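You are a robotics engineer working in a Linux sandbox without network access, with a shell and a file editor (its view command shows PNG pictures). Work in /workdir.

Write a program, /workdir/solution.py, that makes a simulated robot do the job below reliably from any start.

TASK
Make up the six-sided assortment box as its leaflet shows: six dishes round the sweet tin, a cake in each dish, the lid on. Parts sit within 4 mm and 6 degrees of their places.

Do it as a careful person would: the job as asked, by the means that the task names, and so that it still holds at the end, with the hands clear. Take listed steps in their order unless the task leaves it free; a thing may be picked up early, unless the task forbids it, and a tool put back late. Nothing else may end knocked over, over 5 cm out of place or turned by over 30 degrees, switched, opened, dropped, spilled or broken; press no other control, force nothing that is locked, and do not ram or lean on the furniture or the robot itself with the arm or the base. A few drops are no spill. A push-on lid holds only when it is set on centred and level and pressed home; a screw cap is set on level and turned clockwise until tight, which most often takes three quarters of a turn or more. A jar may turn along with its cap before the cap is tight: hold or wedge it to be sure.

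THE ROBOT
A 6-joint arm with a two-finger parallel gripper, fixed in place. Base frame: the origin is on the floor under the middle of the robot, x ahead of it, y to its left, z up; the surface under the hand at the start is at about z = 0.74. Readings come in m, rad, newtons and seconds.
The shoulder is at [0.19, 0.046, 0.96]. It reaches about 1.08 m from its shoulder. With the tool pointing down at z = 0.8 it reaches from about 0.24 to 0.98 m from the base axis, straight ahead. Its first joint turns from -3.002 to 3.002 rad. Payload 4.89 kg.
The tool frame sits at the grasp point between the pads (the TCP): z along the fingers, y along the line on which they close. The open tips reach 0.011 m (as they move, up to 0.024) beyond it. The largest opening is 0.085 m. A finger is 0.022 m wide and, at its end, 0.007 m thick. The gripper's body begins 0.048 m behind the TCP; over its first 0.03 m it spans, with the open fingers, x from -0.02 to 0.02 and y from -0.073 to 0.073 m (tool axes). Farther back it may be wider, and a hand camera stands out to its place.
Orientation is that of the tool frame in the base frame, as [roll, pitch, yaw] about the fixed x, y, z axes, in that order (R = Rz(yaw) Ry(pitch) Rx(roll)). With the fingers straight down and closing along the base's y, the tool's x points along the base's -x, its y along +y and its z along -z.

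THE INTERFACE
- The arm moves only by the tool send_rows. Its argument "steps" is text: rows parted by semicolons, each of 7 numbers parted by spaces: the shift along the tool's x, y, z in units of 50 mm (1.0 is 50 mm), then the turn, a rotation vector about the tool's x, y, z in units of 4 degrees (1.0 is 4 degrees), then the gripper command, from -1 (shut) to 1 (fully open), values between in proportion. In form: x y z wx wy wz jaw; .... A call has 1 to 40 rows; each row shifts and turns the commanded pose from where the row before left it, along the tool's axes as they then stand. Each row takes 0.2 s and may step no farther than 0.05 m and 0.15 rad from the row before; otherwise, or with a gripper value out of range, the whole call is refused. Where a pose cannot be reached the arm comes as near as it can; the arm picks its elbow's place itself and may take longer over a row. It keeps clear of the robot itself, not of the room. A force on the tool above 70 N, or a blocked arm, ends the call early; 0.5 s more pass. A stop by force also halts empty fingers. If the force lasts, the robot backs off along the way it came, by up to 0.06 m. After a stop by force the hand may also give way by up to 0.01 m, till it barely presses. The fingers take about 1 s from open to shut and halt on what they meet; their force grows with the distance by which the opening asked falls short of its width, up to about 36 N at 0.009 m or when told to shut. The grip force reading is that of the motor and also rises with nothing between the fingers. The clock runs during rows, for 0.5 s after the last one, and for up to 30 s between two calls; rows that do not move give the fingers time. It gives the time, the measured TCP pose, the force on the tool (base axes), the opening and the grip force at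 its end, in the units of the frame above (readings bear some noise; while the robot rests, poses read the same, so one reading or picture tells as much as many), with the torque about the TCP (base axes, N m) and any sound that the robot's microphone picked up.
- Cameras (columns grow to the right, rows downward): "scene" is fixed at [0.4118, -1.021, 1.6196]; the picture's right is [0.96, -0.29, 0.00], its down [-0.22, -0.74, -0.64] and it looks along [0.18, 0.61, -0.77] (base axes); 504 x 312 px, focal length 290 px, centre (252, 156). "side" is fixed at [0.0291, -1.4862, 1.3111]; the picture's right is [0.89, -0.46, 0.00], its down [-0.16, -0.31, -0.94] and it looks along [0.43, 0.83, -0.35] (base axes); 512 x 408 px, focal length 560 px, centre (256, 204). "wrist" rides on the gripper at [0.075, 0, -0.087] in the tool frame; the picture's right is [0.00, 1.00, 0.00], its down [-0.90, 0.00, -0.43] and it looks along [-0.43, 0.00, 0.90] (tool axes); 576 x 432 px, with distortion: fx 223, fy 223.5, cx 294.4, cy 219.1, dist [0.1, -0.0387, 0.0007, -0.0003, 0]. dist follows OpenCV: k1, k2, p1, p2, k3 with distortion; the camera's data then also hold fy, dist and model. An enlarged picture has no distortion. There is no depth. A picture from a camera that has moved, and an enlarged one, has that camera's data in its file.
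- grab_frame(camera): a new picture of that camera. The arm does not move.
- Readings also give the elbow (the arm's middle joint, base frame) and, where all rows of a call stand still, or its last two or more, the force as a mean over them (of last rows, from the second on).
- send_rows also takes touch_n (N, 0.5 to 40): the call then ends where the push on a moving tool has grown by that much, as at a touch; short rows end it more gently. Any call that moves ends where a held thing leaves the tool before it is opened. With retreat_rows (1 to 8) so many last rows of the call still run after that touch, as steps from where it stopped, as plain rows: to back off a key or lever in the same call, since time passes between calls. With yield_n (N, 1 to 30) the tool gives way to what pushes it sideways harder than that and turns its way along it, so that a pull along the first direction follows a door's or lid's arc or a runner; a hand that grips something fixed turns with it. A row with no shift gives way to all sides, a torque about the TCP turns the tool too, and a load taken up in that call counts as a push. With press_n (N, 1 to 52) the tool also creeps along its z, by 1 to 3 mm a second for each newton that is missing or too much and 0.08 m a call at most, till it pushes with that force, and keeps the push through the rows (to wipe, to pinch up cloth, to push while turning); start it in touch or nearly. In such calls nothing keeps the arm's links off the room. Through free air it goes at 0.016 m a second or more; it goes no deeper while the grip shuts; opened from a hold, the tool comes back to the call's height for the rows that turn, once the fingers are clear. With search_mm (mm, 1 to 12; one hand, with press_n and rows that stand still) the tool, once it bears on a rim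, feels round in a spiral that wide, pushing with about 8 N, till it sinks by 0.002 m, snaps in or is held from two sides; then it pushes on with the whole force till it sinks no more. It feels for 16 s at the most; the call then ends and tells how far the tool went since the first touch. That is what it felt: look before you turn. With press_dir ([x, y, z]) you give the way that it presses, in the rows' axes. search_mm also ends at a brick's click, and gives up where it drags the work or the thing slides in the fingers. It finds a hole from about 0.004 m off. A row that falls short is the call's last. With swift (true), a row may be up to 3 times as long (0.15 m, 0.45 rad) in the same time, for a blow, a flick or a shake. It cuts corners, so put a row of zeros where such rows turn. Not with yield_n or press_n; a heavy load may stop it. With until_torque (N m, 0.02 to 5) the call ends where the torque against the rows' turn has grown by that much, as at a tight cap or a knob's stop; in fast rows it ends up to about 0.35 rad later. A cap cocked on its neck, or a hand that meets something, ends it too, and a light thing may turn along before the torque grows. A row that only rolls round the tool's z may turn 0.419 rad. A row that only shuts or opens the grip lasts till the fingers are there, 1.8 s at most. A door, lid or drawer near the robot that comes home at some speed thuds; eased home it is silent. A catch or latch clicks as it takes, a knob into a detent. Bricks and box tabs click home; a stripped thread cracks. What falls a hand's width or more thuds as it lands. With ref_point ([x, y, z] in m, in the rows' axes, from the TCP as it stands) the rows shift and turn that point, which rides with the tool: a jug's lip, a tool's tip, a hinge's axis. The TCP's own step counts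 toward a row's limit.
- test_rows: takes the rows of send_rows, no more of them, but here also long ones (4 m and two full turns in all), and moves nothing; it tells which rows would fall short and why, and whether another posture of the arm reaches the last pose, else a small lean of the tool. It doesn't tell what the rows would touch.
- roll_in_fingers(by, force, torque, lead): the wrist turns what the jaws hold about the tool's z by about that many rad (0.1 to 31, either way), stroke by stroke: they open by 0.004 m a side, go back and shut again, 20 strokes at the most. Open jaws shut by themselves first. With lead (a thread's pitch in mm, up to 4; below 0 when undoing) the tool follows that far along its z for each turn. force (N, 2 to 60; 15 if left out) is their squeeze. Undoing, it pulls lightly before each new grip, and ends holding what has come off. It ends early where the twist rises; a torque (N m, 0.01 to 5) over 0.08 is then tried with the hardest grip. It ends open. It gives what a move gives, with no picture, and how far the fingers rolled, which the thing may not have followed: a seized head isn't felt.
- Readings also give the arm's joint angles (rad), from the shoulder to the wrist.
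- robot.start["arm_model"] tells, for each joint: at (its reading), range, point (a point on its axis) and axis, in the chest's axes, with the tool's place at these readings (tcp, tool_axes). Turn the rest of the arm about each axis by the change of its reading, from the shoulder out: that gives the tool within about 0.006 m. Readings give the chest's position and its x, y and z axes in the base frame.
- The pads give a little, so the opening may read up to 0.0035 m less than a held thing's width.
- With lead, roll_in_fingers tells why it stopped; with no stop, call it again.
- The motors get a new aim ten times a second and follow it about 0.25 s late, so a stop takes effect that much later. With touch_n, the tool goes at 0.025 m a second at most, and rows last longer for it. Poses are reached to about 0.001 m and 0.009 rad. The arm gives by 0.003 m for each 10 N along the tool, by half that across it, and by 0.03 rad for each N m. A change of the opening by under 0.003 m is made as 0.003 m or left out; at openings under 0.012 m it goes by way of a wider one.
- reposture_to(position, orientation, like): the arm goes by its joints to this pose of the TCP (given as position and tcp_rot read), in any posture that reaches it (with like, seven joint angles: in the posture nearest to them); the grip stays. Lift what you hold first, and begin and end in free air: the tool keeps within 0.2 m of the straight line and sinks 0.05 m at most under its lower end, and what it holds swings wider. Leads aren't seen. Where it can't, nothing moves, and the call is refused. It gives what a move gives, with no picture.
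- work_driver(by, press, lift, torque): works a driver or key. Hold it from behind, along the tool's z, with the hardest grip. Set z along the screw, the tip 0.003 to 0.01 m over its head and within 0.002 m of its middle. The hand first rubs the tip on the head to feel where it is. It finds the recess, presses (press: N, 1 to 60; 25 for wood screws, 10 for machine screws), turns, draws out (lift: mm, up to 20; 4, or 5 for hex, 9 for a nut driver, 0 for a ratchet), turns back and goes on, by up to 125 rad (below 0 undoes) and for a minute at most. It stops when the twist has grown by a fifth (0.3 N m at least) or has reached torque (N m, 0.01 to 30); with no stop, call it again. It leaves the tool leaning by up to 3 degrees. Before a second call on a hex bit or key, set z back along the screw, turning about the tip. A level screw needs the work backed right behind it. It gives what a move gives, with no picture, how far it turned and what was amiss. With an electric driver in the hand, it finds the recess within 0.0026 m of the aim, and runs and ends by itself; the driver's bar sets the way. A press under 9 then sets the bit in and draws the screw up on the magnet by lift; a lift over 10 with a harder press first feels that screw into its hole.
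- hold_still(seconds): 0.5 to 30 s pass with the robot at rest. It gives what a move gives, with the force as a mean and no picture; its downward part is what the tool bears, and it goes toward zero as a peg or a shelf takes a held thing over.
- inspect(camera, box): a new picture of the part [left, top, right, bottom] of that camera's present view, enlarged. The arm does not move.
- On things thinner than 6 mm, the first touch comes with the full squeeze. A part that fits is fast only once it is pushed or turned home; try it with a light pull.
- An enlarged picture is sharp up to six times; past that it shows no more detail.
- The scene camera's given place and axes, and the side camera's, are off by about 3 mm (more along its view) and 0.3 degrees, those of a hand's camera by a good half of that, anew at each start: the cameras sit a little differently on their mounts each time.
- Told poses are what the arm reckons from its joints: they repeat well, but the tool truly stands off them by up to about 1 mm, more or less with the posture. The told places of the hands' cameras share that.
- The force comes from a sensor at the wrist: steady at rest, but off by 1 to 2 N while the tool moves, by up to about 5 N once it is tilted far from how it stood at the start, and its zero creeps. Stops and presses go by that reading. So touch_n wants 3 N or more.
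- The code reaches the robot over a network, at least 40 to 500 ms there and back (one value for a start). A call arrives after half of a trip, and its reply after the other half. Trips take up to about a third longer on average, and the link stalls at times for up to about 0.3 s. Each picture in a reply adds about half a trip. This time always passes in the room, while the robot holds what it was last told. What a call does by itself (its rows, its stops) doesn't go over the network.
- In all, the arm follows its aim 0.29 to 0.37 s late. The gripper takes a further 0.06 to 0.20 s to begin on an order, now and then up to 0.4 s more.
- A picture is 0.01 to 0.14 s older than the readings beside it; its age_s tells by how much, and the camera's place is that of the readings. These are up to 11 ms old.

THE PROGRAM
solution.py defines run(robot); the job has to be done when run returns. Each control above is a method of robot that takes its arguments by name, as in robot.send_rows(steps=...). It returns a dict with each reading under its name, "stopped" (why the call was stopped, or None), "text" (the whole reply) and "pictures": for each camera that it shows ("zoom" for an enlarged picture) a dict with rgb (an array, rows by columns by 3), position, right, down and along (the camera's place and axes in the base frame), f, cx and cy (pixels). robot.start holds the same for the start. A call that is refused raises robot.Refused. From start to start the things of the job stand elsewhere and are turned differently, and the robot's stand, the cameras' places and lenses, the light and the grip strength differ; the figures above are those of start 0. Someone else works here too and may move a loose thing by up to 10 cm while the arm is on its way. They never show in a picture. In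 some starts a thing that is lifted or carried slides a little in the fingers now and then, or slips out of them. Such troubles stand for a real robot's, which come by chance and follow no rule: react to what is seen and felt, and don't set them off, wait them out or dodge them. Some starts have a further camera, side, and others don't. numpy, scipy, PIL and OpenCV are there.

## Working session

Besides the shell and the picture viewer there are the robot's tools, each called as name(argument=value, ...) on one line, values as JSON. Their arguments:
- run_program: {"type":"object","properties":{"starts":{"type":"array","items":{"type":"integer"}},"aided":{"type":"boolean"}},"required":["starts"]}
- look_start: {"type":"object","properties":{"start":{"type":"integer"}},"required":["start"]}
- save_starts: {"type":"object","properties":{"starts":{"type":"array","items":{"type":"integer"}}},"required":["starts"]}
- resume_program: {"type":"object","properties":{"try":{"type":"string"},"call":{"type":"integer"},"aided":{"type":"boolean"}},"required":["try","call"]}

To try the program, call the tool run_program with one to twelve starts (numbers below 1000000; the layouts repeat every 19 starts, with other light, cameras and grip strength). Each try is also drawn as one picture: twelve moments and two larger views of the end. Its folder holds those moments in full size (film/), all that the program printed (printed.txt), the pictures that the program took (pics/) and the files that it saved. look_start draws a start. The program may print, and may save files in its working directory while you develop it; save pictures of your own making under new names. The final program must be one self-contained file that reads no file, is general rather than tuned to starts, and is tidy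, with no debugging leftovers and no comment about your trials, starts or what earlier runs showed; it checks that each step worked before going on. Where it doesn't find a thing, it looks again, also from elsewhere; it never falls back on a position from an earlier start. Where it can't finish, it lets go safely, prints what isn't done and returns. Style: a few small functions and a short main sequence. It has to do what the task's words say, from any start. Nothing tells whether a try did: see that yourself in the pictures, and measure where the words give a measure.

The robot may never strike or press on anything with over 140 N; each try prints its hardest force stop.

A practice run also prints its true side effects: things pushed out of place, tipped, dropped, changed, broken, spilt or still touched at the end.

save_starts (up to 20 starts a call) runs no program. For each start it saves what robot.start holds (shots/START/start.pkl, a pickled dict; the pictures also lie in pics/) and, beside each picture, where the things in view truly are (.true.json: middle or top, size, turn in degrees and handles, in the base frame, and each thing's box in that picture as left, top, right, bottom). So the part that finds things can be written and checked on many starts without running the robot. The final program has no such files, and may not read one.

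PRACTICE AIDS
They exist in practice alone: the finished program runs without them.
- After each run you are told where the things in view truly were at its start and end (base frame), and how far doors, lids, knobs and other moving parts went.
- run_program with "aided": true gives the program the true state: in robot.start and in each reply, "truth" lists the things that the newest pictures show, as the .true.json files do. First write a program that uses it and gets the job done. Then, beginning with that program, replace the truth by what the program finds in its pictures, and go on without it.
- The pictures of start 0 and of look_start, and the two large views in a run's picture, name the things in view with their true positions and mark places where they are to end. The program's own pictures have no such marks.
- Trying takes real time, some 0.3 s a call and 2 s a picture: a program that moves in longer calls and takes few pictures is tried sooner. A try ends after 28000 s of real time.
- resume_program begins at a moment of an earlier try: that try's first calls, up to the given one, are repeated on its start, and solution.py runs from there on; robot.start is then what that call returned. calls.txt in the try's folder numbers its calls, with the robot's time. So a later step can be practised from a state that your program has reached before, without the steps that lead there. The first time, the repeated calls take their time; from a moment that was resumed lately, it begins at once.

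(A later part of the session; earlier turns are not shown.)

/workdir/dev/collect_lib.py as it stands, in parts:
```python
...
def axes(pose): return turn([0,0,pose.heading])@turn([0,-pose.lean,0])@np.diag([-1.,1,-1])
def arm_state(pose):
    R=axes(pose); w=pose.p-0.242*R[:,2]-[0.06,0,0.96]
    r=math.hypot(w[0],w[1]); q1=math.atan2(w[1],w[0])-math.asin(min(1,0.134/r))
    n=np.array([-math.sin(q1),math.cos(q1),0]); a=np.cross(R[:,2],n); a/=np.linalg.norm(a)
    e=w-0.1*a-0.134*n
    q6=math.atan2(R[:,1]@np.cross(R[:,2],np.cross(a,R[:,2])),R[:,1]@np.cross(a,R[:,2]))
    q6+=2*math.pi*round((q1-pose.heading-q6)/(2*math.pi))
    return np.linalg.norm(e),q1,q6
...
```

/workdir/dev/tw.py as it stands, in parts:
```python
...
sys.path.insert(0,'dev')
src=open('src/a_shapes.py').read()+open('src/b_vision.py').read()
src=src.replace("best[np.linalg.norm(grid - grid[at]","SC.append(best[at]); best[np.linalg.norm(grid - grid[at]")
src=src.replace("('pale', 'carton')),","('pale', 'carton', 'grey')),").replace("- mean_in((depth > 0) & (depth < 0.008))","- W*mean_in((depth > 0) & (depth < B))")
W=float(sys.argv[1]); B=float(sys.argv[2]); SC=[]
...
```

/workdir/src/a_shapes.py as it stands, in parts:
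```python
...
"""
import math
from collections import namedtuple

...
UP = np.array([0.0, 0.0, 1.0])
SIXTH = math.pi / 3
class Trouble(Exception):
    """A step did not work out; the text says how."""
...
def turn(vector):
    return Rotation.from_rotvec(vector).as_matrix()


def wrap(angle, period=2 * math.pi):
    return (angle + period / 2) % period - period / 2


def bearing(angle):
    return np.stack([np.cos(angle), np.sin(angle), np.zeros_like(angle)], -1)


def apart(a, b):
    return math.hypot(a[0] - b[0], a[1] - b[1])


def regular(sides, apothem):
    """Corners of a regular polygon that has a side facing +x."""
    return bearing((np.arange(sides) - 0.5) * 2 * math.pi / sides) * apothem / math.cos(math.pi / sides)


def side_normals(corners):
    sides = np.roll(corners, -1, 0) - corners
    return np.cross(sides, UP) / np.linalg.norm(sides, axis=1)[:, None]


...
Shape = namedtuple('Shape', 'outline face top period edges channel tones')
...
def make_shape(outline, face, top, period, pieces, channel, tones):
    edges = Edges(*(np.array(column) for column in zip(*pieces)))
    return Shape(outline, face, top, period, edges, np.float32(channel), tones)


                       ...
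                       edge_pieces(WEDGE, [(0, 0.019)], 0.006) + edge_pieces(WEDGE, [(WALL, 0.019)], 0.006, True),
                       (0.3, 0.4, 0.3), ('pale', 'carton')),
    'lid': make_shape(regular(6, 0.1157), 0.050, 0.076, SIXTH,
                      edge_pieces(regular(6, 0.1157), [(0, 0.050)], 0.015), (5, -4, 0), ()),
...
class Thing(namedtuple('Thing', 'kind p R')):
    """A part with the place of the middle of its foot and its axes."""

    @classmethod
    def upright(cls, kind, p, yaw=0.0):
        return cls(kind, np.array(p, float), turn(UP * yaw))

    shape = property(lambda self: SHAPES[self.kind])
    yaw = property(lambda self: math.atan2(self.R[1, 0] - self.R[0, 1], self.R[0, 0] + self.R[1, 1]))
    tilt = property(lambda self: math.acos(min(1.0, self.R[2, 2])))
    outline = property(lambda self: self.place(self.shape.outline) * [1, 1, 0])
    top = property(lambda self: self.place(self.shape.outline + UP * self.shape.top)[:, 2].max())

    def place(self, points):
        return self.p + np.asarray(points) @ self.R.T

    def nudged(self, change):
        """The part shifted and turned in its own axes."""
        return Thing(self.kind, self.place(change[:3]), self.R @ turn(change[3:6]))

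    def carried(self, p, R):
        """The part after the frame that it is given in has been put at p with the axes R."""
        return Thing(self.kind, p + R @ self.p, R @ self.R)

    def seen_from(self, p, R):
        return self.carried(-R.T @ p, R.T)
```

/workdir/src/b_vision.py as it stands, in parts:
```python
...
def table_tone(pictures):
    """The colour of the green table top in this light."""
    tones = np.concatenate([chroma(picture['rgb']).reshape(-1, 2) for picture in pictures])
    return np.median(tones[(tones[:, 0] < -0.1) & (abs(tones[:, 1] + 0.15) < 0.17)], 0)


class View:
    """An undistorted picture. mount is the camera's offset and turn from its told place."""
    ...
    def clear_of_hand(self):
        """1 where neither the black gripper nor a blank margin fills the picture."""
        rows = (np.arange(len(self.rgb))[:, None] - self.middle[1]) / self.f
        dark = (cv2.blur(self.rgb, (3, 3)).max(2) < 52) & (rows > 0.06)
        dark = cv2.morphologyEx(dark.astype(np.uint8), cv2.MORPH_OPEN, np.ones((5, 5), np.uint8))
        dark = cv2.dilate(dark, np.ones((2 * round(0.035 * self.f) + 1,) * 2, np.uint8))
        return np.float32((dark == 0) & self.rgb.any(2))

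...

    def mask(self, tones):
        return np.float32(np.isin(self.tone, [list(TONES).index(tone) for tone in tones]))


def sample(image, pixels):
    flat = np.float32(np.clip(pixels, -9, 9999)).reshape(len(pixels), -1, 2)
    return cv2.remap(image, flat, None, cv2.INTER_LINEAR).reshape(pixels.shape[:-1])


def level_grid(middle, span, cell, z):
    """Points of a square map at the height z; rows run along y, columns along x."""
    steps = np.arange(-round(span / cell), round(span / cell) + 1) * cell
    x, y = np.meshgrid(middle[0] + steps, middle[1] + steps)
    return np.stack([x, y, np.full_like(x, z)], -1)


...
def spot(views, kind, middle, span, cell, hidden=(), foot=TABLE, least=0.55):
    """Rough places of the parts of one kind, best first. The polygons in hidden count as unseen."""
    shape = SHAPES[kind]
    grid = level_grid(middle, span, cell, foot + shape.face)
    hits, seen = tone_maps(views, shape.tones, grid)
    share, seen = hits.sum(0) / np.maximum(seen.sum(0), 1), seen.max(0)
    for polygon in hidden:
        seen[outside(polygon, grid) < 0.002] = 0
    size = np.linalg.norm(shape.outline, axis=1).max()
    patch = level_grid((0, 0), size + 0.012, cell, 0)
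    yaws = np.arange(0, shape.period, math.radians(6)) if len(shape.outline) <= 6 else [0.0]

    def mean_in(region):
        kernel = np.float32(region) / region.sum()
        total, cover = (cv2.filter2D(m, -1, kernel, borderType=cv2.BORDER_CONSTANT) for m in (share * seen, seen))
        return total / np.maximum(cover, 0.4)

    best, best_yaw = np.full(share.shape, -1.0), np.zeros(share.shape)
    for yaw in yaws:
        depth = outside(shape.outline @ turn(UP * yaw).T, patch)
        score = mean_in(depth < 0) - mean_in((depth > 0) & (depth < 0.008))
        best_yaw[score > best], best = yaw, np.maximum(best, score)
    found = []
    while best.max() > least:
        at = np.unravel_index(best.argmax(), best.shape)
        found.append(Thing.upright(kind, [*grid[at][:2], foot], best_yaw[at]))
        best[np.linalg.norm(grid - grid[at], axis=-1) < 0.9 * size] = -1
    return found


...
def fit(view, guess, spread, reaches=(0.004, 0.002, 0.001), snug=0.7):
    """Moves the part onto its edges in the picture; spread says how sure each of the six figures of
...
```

View /workdir/dev/z.png

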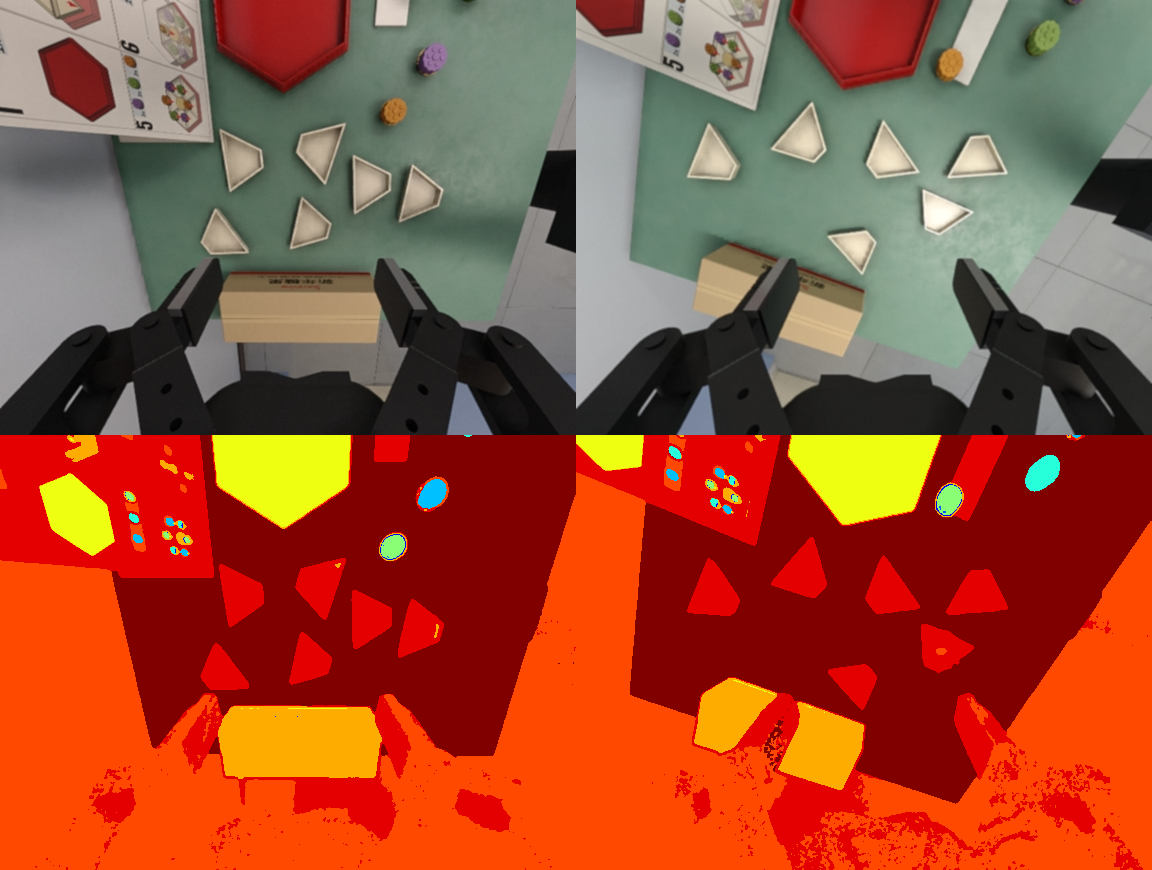

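```bash
cd /workdir && python - <<'E'
s=open('src/b_vision.py').read()
s=s.replace("size + 0.012, cell, 0)","1.25 * size + cell, cell, 0)").replace("(depth > 0) & (depth < 0.008))","(depth > 0) & (depth < max(0.008, 0.22 * size)))").replace("1.25 * size + cell","1.25 * size + 0.008")
s=s.replace("round(0.035 * self.f)","round(0.012 * self.f)")
s=s.replace('''    def mask(self, tones):''','''    def hide(self, points):
        """Takes a convex body that is in the way out of the view."""
        corners = cv2.convexHull(np.int32(self.pixels(points).clip(-9999, 9999)))
        cv2.fillConvexPoly(self.clear, corners, 0)

    def mask(self, tones):''')
open('src/b_vision.py','w').write(s)
s=open('src/a_shapes.py').read()
s=s.replace("('pale', 'carton')),","('pale', 'carton', 'grey')),")
s=s.replace('''    def nudged(self, change):''','''    def body(self, margin=0.0):
        """Corners of a prism round the part."""
        outline = self.shape.outline * (1 + margin / np.linalg.norm(self.shape.outline, axis=1, keepdims=True))
        return self.place(np.concatenate([outline - UP * margin, outline + UP * (self.shape.top + margin)]))

    def nudged(self, change):''')
s=s.replace("top = property(lambda self: self.place(self.shape.outline + UP * self.shape.top)[:, 2].max())","top = property(lambda self: self.body()[:, 2].max())")
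s=s.replace("import math\n","import itertools\nimport math\n")
s=s.replace("Shape(outline, face, top, period","Shape(outline, face, top, period")
s=s.replace("make_shape(regular(6, 0.1157), 0.050, 0.076, SIXTH,","make_shape(regular(6, 0.1157), 0.050, 0.050, SIXTH,")
open('src/a_shapes.py','w').write(s)
E
cat > src/c_arm.py <<'E'


# ---------------------------------------------------------------- the arm

SHOULDER = np.array([0.06, 0.0, 0.96])          # on the first joint's axis
CAMERA = np.array([0.075, 0.0, -0.087])         # in the tool frame
WIDE = 0.085
TURNS = np.arange(24) * math.pi / 12


class Pose(namedtuple('Pose', 'p heading lean')):
    """The TCP's place. The fingers point down, leaning toward the heading, and close across it."""

    @classmethod
    def nearest(cls, p, R):
        heading = math.atan2(-R[0, 1], R[1, 1])
        return cls(p, heading, math.atan2(R[:, 2] @ bearing(heading), -R[2, 2])).unwound()

    @property
    def R(self):
        ch, sh, cl, sl = math.cos(self.heading), math.sin(self.heading), math.cos(self.lean), math.sin(self.lean)
        return np.array([[-ch * cl, -sh, ch * sl], [-sh * cl, ch, sh * sl], [-sl, 0, -cl]])

    def shifted(self, by):
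        return self._replace(p=self.p + by)

    def posture(self):
        """The span of upper arm and forearm, and the angle of the last joint."""
        _, y, z = self.R.T
        wrist = self.p - 0.242 * z - SHOULDER
        first = math.atan2(wrist[1], wrist[0]) - math.asin(min(1.0, 0.134 / math.hypot(*wrist[:2])))
        side = np.array([-math.sin(first), math.cos(first), 0])
        flat = side - z * (z @ side)
        flat /= np.linalg.norm(flat)
        ahead = np.cross(z, flat)
        last = math.atan2(y @ ahead, y @ flat)
        last += 2 * math.pi * round((first - self.heading - last) / (2 * math.pi))
        return np.linalg.norm(wrist - 0.1 * ahead - 0.134 * side), last

    def unwound(self):
        """The same pose, with the heading counted so that the last joint is within half a turn."""
        return self._replace(heading=self.heading + 2 * math.pi * round(self.posture()[1] / (2 * math.pi)))

    def reachable(self, spare=0.0):
        span, last = self.posture()
        return 0.25 < span < 0.808 - spare and abs(last) < 2.98 - 15 * spare

    def within_reach(self, pull=0.0):
        """The pose drawn toward the robot by pull, and as much further as the arm needs."""
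        inward = -bearing(math.atan2(self.p[1], self.p[0] - SHOULDER[0]))
        pose = self.shifted(inward * pull)
        for _ in range(4):
            pose = pose.shifted(inward * max(0.0, pose.posture()[0] - 0.808))
        return pose


def between(start, goal, step, turning=0.14):
    """Poses from start (left out) to goal."""
    count = max(1, math.ceil(np.linalg.norm(goal.p - start.p) / step),
                math.ceil(math.hypot(goal.heading - start.heading, goal.lean - start.lean) / turning))
    return [Pose(*(a + (b - a) * k / count for a, b in zip(start, goal))) for k in range(1, count + 1)]


def tip_reach(gap):
    """How far the fingertips lie beyond the TCP."""
    return math.sqrt(0.0571 ** 2 - (gap / 2 - 0.0049) ** 2) - 0.0325


def hand_spheres(gap):
    """The hand as balls (x, y, z, radius) in the tool frame."""
    tip, half = tip_reach(gap), gap / 2
    finger = [(x * 0.0075, half + 0.0035, tip - 0.0035, 0.0035) for x in (-1, 1)]
    finger += [(x * 0.0045, half + 0.0065, tip - back, 0.0065) for x in (-1, 1) for back in (0.011, 0.024)]
    finger += [(0, half + 0.012, tip - 0.045, 0.014), (0, 0.053, -0.045, 0.021), (0, 0.053, -0.075, 0.021)]
    middle = [(0, 0, -0.07, 0.022), (0, 0, -0.125, 0.04), (0, 0, -0.18, 0.045), (0, 0, -0.24, 0.06),
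              (0.083, 0, -0.094, 0.027), (0.05, 0, -0.1, 0.02), (-0.043, 0, -0.095, 0.025)]
    return np.concatenate([finger, np.array(finger) * [1, -1, 1, 1], middle])


class Obstacles:
    """Upright convex prisms, each given by its outline and its top."""

    def __init__(self, prisms):
        planes = [np.vstack([np.c_[side_normals(outline), (side_normals(outline) * outline).sum(1)], [*UP, top]])
                  for outline, top in prisms]
        self.planes, self.firsts = np.concatenate(planes), np.cumsum([0] + [len(rows) for rows in planes[:-1]])

    def clearance(self, pose, spheres):
        beyond = (pose.p + spheres[:, :3] @ pose.R.T) @ self.planes[:, :3].T - self.planes[:, 3]
        return (np.maximum.reduceat(beyond, self.firsts, axis=1) - spheres[:, 3:]).min()


def route(start, goal, spheres, obstacles, step):
    """Up, across and down: the lowest way that keeps clear, bent toward the robot if that helps."""
    margin = min(0.015, *(obstacles.clearance(pose, spheres) - 0.002 for pose in (start, goal)))
    low = max(start.p[2], goal.p[2])
    for z, pull in itertools.product(np.arange(low, max(low, 1.1) + 0.02, 0.02), (0.0, 0.06, 0.12)):
        first, last = (pose.shifted(UP * (z - pose.p[2])) for pose in (start, goal))
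        across = [first] + between(first, last, step / (1 + 4 * pull))
        across = [pose.within_reach(pull * math.sin(math.pi * k / (len(across) - 1))) for k, pose in enumerate(across)]
        if all(obstacles.clearance(pose, spheres) >= margin for pose in across):
            return across + [goal]
    raise Trouble('there is no free way for the hand')


class Arm:
    """Sends poses as rows and keeps track of the commanded pose."""

    def __init__(self, robot):
        self.robot, self.gap = robot, WIDE
        self.take(robot.start, anew=True)

    def take(self, reply, anew=False):
        self.now = reply
        self.p, self.R = np.array(reply['position'], float), Rotation.from_euler('xyz', reply['tcp_rot']).as_matrix()
        if anew:
            self.aim, self.pose = (self.p, self.R), Pose.nearest(self.p, self.R)

    def send(self, poses, **options):
        """Runs one row for each pose. Returns why the rows were stopped, if they were."""
        for first in range(0, len(poses), 40):
            rows = []
            for pose in poses[first:first + 40]:
                p, R = self.aim
                rows.append([*R.T @ (pose.p - p) / 0.05, *Rotation.from_matrix(R.T @ pose.R).as_rotvec(degrees=True) / 4,
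                             2 * self.gap / WIDE - 1])
                self.aim, self.pose = (pose.p, pose.R), pose
            reply = self.robot.send_rows(steps='; '.join(' '.join(f'{v:.5f}' for v in row) for row in rows), **options)
            astray = np.linalg.norm(reply['position'] - self.pose.p) > 0.004
            self.take(reply, anew=bool(reply['stopped']) or astray or 'press_n' in options)
            if reply['stopped']:
                return reply['stopped']
        return None

    def follow(self, goals, step=0.047, **options):
        poses = [self.pose]
        for goal in goals:
            poses += between(poses[-1], goal, step)
        return self.send(poses[1:] + poses[-1:], **options)

    def move(self, goals, step=0.047):
        """A move through free air."""
        stopped = self.follow(goals, step)
        if stopped:
            raise Trouble(f'the move was stopped: {stopped}')

    def grip(self, gap):
        self.gap = gap
        self.send([self.pose] * 3)

    def picture(self, points=None):
        """An undistorted wrist picture, enlarged to take in the points if there are any."""
        box = [0, 0, 576, 432]
        if points is not None:
            lens = self.robot.start['pictures']['wrist']
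            local = ((points - self.p) @ self.R - CAMERA) @ np.array([[0, 1, 0], [-0.903, 0, -0.43], [-0.43, 0, 0.903]]).T
            slopes = local[:, :2] / np.maximum(local[:, 2:], 0.01)
            pixels = [lens['cx'], lens['cy']] + 1.02 * lens['f'] * slopes
            box = [*pixels.min(0).clip(0, [556, 412]), *pixels.max(0).clip(20, [576, 432])]
        return self.robot.inspect(camera='wrist', box=[int(v) for v in box])['pictures']['zoom']

    def fingers(self):
        """The corners of each finger's end."""
        gap = self.now['finger_gap']
        corners = np.array(list(itertools.product((-0.012, 0.012), (gap / 2 - 0.001, gap / 2 + 0.012),
                                                  (tip_reach(gap) + 0.001, -0.04))))
        return [self.p + (corners * [1, side, 1]) @ self.R.T for side in (-1, 1)]
E
python - <<'E'
import sys,pickle
sys.path.insert(0,'/workdir/dev')
import os; os.chdir('/workdir')
exec(open('src/a_shapes.py').read()+open('src/b_vision.py').read()+open('src/c_arm.py').read())
import collect_lib as C
rng=np.random.default_rng(0)
for i in range(8):
    P=Pose(np.array([rng.uniform(.4,.9),rng.uniform(-.5,.5),.8]),rng.uniform(-3,3),rng.uniform(-.5,.5))
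    print(np.round(P.posture(),3),np.round(C.arm_state(P),3),abs(P.R-C.axes(P)).max(), np.round(Pose.nearest(P.p,P.R)[1:],3),np.round(P[1:],3))
print([round(tip_reach(g),4) for g in (0,.026,.038,.058,.085)])
S=pickle.load(open('shots/3/start.pkl','rb')); print(S.keys(),{k:v for k,v in S['pictures']['wrist'].items() if k!='rgb'},S['pictures']['wrist']['rgb'].shape)
for s in range(19):
    S=pickle.load(open(f'shots/{s}/start.pkl','rb')); w=S['pictures']['wrist']; print(s,S['position'],round(w['f']),round(w['cx']),round(w['cy']),w['rgb'].shape,np.round(S['pictures']['scene']['position'],2),S['arm_model']['joints'][0]['point'] if 'joints' in S['arm_model'] else '')
E
```

```text
[0.507 2.132] [ 0.507 -0.676  2.132] 3.3306690738754696e-16 [-2.754 -0.483] [-2.754 -0.483]
[ 0.692 -0.305] [ 0.692  0.327 -0.305] 1.1102230246251565e-16 [0.64  0.229] [0.64  0.229]
[ 0.685 -1.273] [ 0.685  0.588 -1.273] 1.1102230246251565e-16 [ 1.895 -0.497] [ 1.895 -0.497]
[ 0.768 -2.015] [ 0.768 -0.616 -2.015] 1.1102230246251565e-16 [ 1.378 -0.324] [ 1.378 -0.324]
[0.673 1.058] [ 0.673 -0.142  1.058] 1.1102230246251565e-16 [-1.202 -0.077] [-1.202 -0.077]
[ 0.419 -2.166] [ 0.419 -1.137 -2.166] 2.220446049250313e-16 [1.024 0.147] [1.024 0.147]
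[ 0.677 -3.312] [ 0.677 -0.35  -3.312] 1.1102230246251565e-16 [-3.3    0.481] [2.983 0.481]
[ 0.609 -1.07 ] [ 0.609  0.058 -1.07 ] 5.551115123125783e-17 [ 1.131 -0.111] [ 1.131 -0.111]
[0.0244, 0.024, 0.0228, 0.0193, 0.0105]
dict_keys(['stopped', 'text', 't', 'position', 'tcp_rot', 'ft_force', 'torque', 'finger_gap', 'finger_force', 'joint angles', 'elbow', 'chest position', 'chest axes', 'pictures', 'arm_model']) {'position': array([0.2829, 0.2822, 1.0654]), 'right': array([ 9.e-04,  1.e+00, -1.e-04]), 'down': array([ 9.027e-01, -8.000e-04,  4.302e-01]), 'along': array([ 4.302e-01, -4.000e-04, -9.027e-01]), 'f': 223.0, 'cx': 294.4, 'cy': 219.1, 'fy': 223.5, 'dist': array([ 0.1   , -0.0387,  0.0007, -0.0003,  0.    ]), 'model': 'radial', 'age_s': 0.049} (432, 576, 3)
0 [0.3227, -0.3454, 1.0544] 223 294 219 (432, 576, 3) [ 0.41 -1.02  1.62] 
1 [0.384, 0.3104, 1.0168] 223 294 219 (432, 576, 3) [-0.   -0.86  1.66] 
2 [0.4856, -0.262, 1.0664] 223 294 219 (432, 576, 3) [ 0.44 -1.04  1.57] 
3 [0.3577, 0.2833, 0.9775] 223 294 219 (432, 576, 3) [ 0.19 -0.72  1.44] 
4 [0.5967, -0.1461, 1.047] 223 294 219 (432, 576, 3) [0.24 0.56 1.58] 
5 [0.5347, -0.2396, 1.0108] 223 294 219 (432, 576, 3) [0.32 0.71 1.7 ] 
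6 [0.5777, -0.2548, 1.0723] 223 294 219 (432, 576, 3) [ 0.29 -1.    1.62] 
7 [0.4379, 0.4443, 1.0449] 223 294 219 (432, 576, 3) [-0.28  0.68  1.43] 
8 [0.4833, 0.2809, 1.0012] 223 294 219 (432, 576, 3) [ 0.27 -0.72  1.74] 
9 [0.5546, 0.1847, 1.0332] 223 294 219 (432, 576, 3) [ 0.06 -0.75  1.57] 
10 [0.5601, 0.0093, 1.0483] 223 294 219 (432, 576, 3) [0.15 1.   1.87] 
11 [0.342, -0.3306, 1.084] 223 294 219 (432, 576, 3) [ 0.25 -1.09  1.51] 
12 [0.4892, -0.3247, 1.0803] 223 294 219 (432, 576, 3) [0.46 0.88 1.46] 
13 [0.3378, 0.3672, 0.999] 223 294 219 (432, 576, 3) [0.44 0.96 1.44] 
14 [0.4286, 0.2855, 1.0736] 223 294 219 (432, 576, 3) [ 0.34 -0.91  1.51] 
15 [0.4716, -0.3664, 1.0413] 223 294 219 (432, 576, 3) [0.21 0.65 1.66] 
16 [0.4252, -0.2993, 1.0266] 223 294 219 (432, 576, 3) [ 0.08 -0.93  1.58] 
17 [0.6011, 0.0699, 1.0662] 223 294 219 (432, 576, 3) [ 0.22 -0.55  1.77] 
18 [0.5445, -0.2514, 1.0329] 223 294 219 (432, 576, 3) [0.34 0.39 1.53] 
```

```bash
cd /workdir && cat > dev/tc.py <<'E'
import sys,glob,pickle,time
sys.path.insert(0,'dev')
exec(open('src/a_shapes.py').read()+open('src/b_vision.py').read())
np.set_printoptions(precision=1,suppress=True,linewidth=200)
M=pickle.load(open('dev/mounts.pkl','rb'))
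def top(view,cake):
    light = cv2.GaussianBlur(view.rgb.mean(2), (0, 0), 0.8)
    relief = np.sqrt(np.hypot(cv2.Sobel(light, -1, 1, 0), cv2.Sobel(light, -1, 0, 1)))
    ring = bearing(np.arange(12) * math.pi / 6)
    yaws = np.radians(np.arange(0,60,1.5))
    dots = (0.0124 * bearing(yaws[:, None] + np.arange(6) * SIXTH))[:, :, None] + 0.004 * ring
    middles = level_grid(cake.place(UP * 0.030), 0.005, 0.0005, cake.p[2] + 0.030).reshape(-1, 1, 1, 1, 3)
    score = sample(relief, view.pixels(middles + dots)).mean((2, 3))
    i,j=np.unravel_index(score.argmax(),score.shape)
    return middles[i].ravel(),yaws[j],score.max()/np.median(score)
ims=[]
for f in sorted(glob.glob('runs/00[67]*/log.pkl')):
    L=pickle.load(open(f,'rb')); s=int(f.split('start')[1].split('/')[0])
    tone=table_tone([e['pic'] for e in L[:5]])
    for e in L[10:]:
        if e['tag']!='cake': continue
        t=e['truth']; v=View(e['pic'],tone,M[s][0]); kind=t['name'].split()[0]
        F=sorted(spot([v],kind,t['centre'],0.06,0.001),key=lambda x:apart(x.p,t['centre']))
        th,q=fit(v,F[0],np.array([3,3,5,.01,.01,.01])*1e-3)
        z=th.p[2]; th=th._replace(p=np.r_[th.p[:2],np.clip(z,.74,.746)])
        t0=time.time();T,y,c=top(v,th)
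        print(s,kind,'z %.1f'%((z-.74)*1e3),'mid err',(th.p[:2]-t['centre'][:2])*1e3,'top off',(T-th.p)[:2]*1e3,'%.1f'%(apart(T,th.p)*1e3),'top-truth %.1f'%(apart(T,t['centre'])*1e3),'yaw %.1f'%math.degrees(wrap(y-math.radians(t['yaw']+30),SIXTH)),'tilt',t['tilt'],'c %.2f'%c,round(time.time()-t0,2))
        if t['tilt']:
            im=e['pic']['rgb'].copy()
            for k in range(6): cv2.polylines(im,[np.int32(v.pixels(T+.0124*bearing(y+k*SIXTH)+.004*bearing(np.arange(16)*math.pi/8)))],True,(255,0,0))
            cv2.polylines(im,[np.int32(v.pixels(th.place(th.shape.outline+UP*.029)))],True,(0,0,255))
            ims.append(cv2.resize(im,(400,400)))
while len(ims)%3: ims.append(ims[0]*0)
cv2.imwrite('dev/z.png',np.vstack([np.hstack(ims[k:k+3]) for k in range(0,len(ims),3)])[...,::-1])
E
python dev/tc.py
```

```text
0 lotus z -1.3 mid err [-0.3 -0.2] top off [-0.5 -0. ] 0.5 top-truth 0.8 yaw 0.5 tilt 0 c 1.46 0.11
0 mung z -0.2 mid err [-0.3 -0.5] top off [-0.5 -0. ] 0.5 top-truth 1.0 yaw 0.0 tilt 0 c 1.52 0.06
0 taro z 0.0 mid err [ 0.2 -0.6] top off [-0.5  0. ] 0.5 top-truth 0.7 yaw -1.5 tilt 0 c 1.43 0.06
1 lotus z -0.6 mid err [-1.2  0.3] top off [-0.5  0.5] 0.7 top-truth 1.9 yaw -0.0 tilt 0 c 1.63 0.07
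1 mung z -0.4 mid err [-1.2  0.7] top off [-0.5 -0. ] 0.5 top-truth 1.9 yaw -0.0 tilt 0 c 1.60 0.05
1 taro z 3.8 mid err [-2.2  0.6] top off [-3. -0.] 3.0 top-truth 5.2 yaw 0.5 tilt 16 c 1.49 0.05
10 lotus z -0.7 mid err [ 0.8 -0.3] top off [-0.5 -0. ] 0.5 top-truth 0.4 yaw 0.5 tilt 0 c 1.57 0.07
10 mung z -1.1 mid err [-1.1 -0.7] top off [-0.5 -0.5] 0.7 top-truth 1.9 yaw -2.0 tilt 0 c 1.50 0.05
10 taro z -0.4 mid err [0.  0.2] top off [-0.5  0.5] 0.7 top-truth 0.8 yaw 0.0 tilt 0 c 1.51 0.05
11 lotus z -0.7 mid err [ 0.4 -0.6] top off [-0.5 -0. ] 0.5 top-truth 0.6 yaw 0.0 tilt 0 c 1.53 0.05
11 mung z -0.2 mid err [-0.1  0.4] top off [-0.5  0. ] 0.5 top-truth 0.7 yaw -0.5 tilt 0 c 1.51 0.05
11 taro z 0.0 mid err [-0.2  0.2] top off [-0.5 -0.5] 0.7 top-truth 0.8 yaw 1.0 tilt 0 c 1.45 0.05
13 lotus z -0.7 mid err [ 0.4 -0.1] top off [-0.5 -0. ] 0.5 top-truth 0.1 yaw 0.0 tilt 0 c 1.56 0.06
13 mung z -0.7 mid err [ 0.3 -0.8] top off [-0.5  0.5] 0.7 top-truth 0.3 yaw -1.0 tilt 0 c 1.52 0.06
13 taro z 2.4 mid err [0.4 0.1] top off [0. 0.] 0.0 top-truth 0.4 yaw -0.0 tilt 0 c 1.59 0.05
16 lotus z 6.8 mid err [-1.1 -0.3] top off [0.5 5. ] 5.0 top-truth 4.7 yaw 28.0 tilt 17 c 1.42 0.06
16 mung z -0.4 mid err [ 0.7 -0.3] top off [-0.5  0.5] 0.7 top-truth 0.3 yaw 0.5 tilt 0 c 1.58 0.06
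16 taro z 2.3 mid err [-0.9  0.2] top off [-2.  0.] 2.0 top-truth 2.9 yaw 0.5 tilt 13 c 1.58 0.05
18 lotus z 2.2 mid err [-0.2 -0.3] top off [-0. -0.] 0.0 top-truth 0.4 yaw 0.5 tilt 0 c 1.59 0.05
18 mung z 7.0 mid err [-1.3 -0.1] top off [-4.  -0.5] 4.0 top-truth 5.3 yaw 1.5 tilt 18 c 1.38 0.06
18 taro z -0.4 mid err [-0.   0.3] top off [-0.5 -0.5] 0.7 top-truth 0.6 yaw -1.0 tilt 0 c 1.48 0.05
3 lotus z 4.3 mid err [0.1 0.1] top off [0.  0.5] 0.5 top-truth 0.6 yaw 2.5 tilt 0 c 1.62 0.06
3 mung z 1.6 mid err [-0.3  0.1] top off [-0.  0.] 0.0 top-truth 0.3 yaw 0.5 tilt 0 c 1.69 0.06
3 taro z 1.7 mid err [-0.  -0.2] top off [-0. -0.] 0.0 top-truth 0.2 yaw 0.0 tilt 0 c 1.51 0.05
6 lotus z 4.5 mid err [ 0.2 -0. ] top off [-0.5 -0. ] 0.5 top-truth 0.3 yaw 0.5 tilt 0 c 1.54 0.06
6 mung z 4.4 mid err [-0.1 -0. ] top off [-2.5  0.5] 2.5 top-truth 2.7 yaw -0.0 tilt 11 c 1.40 0.05
6 taro z -0.5 mid err [ 0.2 -0.4] top off [-0.5 -0. ] 0.5 top-truth 0.5 yaw -0.5 tilt 0 c 1.48 0.05
7 lotus z -0.9 mid err [-1.1 -0.8] top off [-0.  -0.5] 0.5 top-truth 1.7 yaw -1.0 tilt 0 c 1.51 0.06
7 mung z -0.6 mid err [-0.7  0.7] top off [-0.5 -0.5] 0.7 top-truth 1.2 yaw 0.5 tilt 0 c 1.53 0.05
7 taro z -0.4 mid err [-1.3 -0.5] top off [-0.5 -0.5] 0.7 top-truth 2.0 yaw 1.0 tilt 0 c 1.49 0.05
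8 lotus z -0.7 mid err [-0.5  0.3] top off [-0.5  0. ] 0.5 top-truth 1.0 yaw 1.5 tilt 0 c 1.52 0.05
8 mung z -0.4 mid err [-0.3  0.2] top off [-0.5  0. ] 0.5 top-truth 0.8 yaw -0.5 tilt 0 c 1.51 0.05
8 taro z 4.1 mid err [-2.3  0.3] top off [-3. -0.] 3.0 top-truth 5.3 yaw -1.0 tilt 17 c 1.42 0.05
```

View /workdir/dev/z.png

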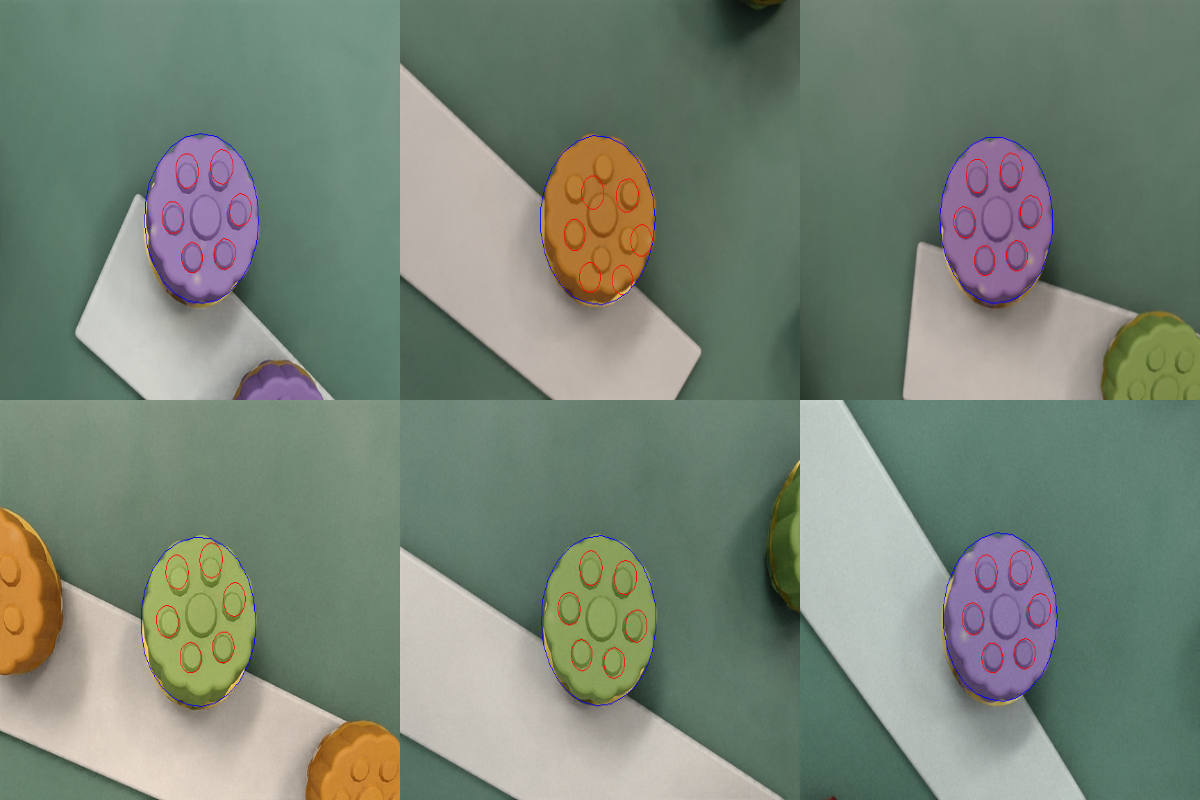

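```bash
cd /workdir && cat > dev/tc2.py <<'E'
import sys,glob,pickle,time
sys.path.insert(0,'dev')
exec(open('src/a_shapes.py').read()+open('src/b_vision.py').read())
np.set_printoptions(precision=1,suppress=True,linewidth=200)
M=pickle.load(open('dev/mounts.pkl','rb'))
D=[]
for f in sorted(glob.glob('runs/00[67]*/log.pkl')):
    L=pickle.load(open(f,'rb')); s=int(f.split('start')[1].split('/')[0])
    tone=table_tone([e['pic'] for e in L[:5]])
    for e in L[10:]:
        if e['tag']!='cake': continue
        t=e['truth']; v=View(e['pic'],tone,M[s][0]); kind=t['name'].split()[0]
        F=sorted(spot([v],kind,t['centre'],0.06,0.001),key=lambda x:apart(x.p,t['centre']))
        th,q=fit(v,F[0],np.array([3,3,5,.01,.01,.01])*1e-3)
        th=th._replace(p=np.r_[th.p[:2],t['centre'][2]-.015]); D.append((s,v,th,t))
def top(view,cake,Rr,r,rc,sig,mode,z=0.029):
    cell=0.00025
    grid=level_grid((0,0),0.024,cell,z)
    light=sample(view.rgb.mean(2),view.pixels(cake.p+grid))
    if mode=='ridge':
        rel=np.sqrt(np.maximum(0,cv2.GaussianBlur(light,(0,0),sig*2.5)-cv2.GaussianBlur(light,(0,0),sig)))
    else:
        light=cv2.GaussianBlur(light,(0,0),sig); rel=np.sqrt(np.hypot(cv2.Sobel(light,-1,1,0),cv2.Sobel(light,-1,0,1)))
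    ring = bearing(np.arange(16) * math.pi / 8)
    yaws = np.radians(np.arange(0,60,1))
    dots = ((Rr * bearing(yaws[:, None] + np.arange(6) * SIXTH))[:, :, None] + r * ring).reshape(len(yaws),-1,3)
    c=rc*bearing(np.arange(32) * math.pi / 16)
    dots=np.concatenate([dots,np.broadcast_to(c,(len(yaws),32,3))],1)
    mid = level_grid((0,0), 0.005, 0.0005,0).reshape(-1, 1, 1, 3)
    score = sample(rel, ((mid + dots)[...,:2]+0.024)/cell).mean(2)
    i,j=np.unravel_index(score.argmax(),score.shape)
    alt=score[:,abs(wrap(yaws-yaws[j],SIXTH))>0.25].max()
    return mid[i].ravel(),yaws[j],score.max()/alt
if __name__=='__main__':
  for mode,sig in (('ridge',1.2),('grad',1.2)):
    for Rr,r,rc in ((.0124,.0034,.006),(.0124,.003,.0055),(.0124,.0038,.0064),(.012,.0034,.006),(.0128,.0034,.006)):
        o=[top(v,th,Rr,r,rc,sig,mode) for s,v,th,t in D]
        ye=np.array([math.degrees(wrap(y-math.radians(t['yaw']+30),SIXTH)) for (_,y,_),(s,v,th,t) in zip(o,D)])
        print(mode,Rr,r,rc,'c mean %.2f min %.2f'%(np.mean([c for *_,c in o]),min(c for *_,c in o)),'yaw rms %.1f max %.1f'%(ye.std(),abs(ye).max()),'flat off %.2f'%max(np.linalg.norm(m)*1e3 for (m,_,_),d in zip(o,D) if not d[3]['tilt']),[(d[3]['tilt'],round(np.linalg.norm(m)*1e3,1)) for (m,_,_),d in zip(o,D) if d[3]['tilt']])
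E
python dev/tc2.py 2>&1 | sed 's/np.float64//g'
```

```text
ridge 0.0124 0.0034 0.006 c mean 1.62 min 1.41 yaw rms 0.5 max 2.0 flat off 0.50 [(16, (3.0)), (17, (4.0)), (13, (2.0)), (18, (4.0)), (11, (2.5)), (17, (3.0))]
ridge 0.0124 0.003 0.0055 c mean 1.21 min 1.14 yaw rms 1.5 max 3.0 flat off 0.00 [(16, (2.0)), (17, (3.5)), (13, (1.5)), (18, (3.0)), (11, (2.0)), (17, (2.5))]
ridge 0.0124 0.0038 0.0064 c mean 1.51 min 1.20 yaw rms 0.5 max 1.0 flat off 0.71 [(16, (3.0)), (17, (4.0)), (13, (2.1)), (18, (4.5)), (11, (3.0)), (17, (3.5))]
ridge 0.012 0.0034 0.006 c mean 2.25 min 1.69 yaw rms 0.6 max 2.0 flat off 0.00 [(16, (2.5)), (17, (3.5)), (13, (1.5)), (18, (3.5)), (11, (2.0)), (17, (3.0))]
ridge 0.0128 0.0034 0.006 c mean 1.17 min 1.08 yaw rms 0.6 max 2.0 flat off 0.71 [(16, (3.0)), (17, (4.5)), (13, (2.5)), (18, (4.0)), (11, (3.0)), (17, (3.5))]
grad 0.0124 0.0034 0.006 c mean 1.37 min 1.28 yaw rms 1.3 max 2.0 flat off 0.00 [(16, (2.0)), (17, (3.0)), (13, (1.5)), (18, (3.0)), (11, (2.0)), (17, (2.5))]
grad 0.0124 0.003 0.0055 c mean 1.36 min 1.22 yaw rms 1.0 max 2.0 flat off 0.71 [(16, (1.5)), (17, (2.5)), (13, (1.0)), (18, (3.0)), (11, (1.5)), (17, (2.1))]
grad 0.0124 0.0038 0.0064 c mean 1.26 min 1.09 yaw rms 1.3 max 2.0 flat off 0.50 [(16, (2.5)), (17, (4.0)), (13, (2.0)), (18, (3.5)), (11, (2.5)), (17, (3.0))]
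grad 0.012 0.0034 0.006 c mean 1.34 min 1.28 yaw rms 2.8 max 4.0 flat off 0.71 [(16, (2.0)), (17, (3.0)), (13, (1.5)), (18, (3.0)), (11, (2.0)), (17, (2.5))]
grad 0.0128 0.0034 0.006 c mean 1.30 min 1.12 yaw rms 0.6 max 2.0 flat off 0.00 [(16, (2.0)), (17, (3.5)), (13, (1.5)), (18, (3.5)), (11, (2.0)), (17, (2.5))]
```

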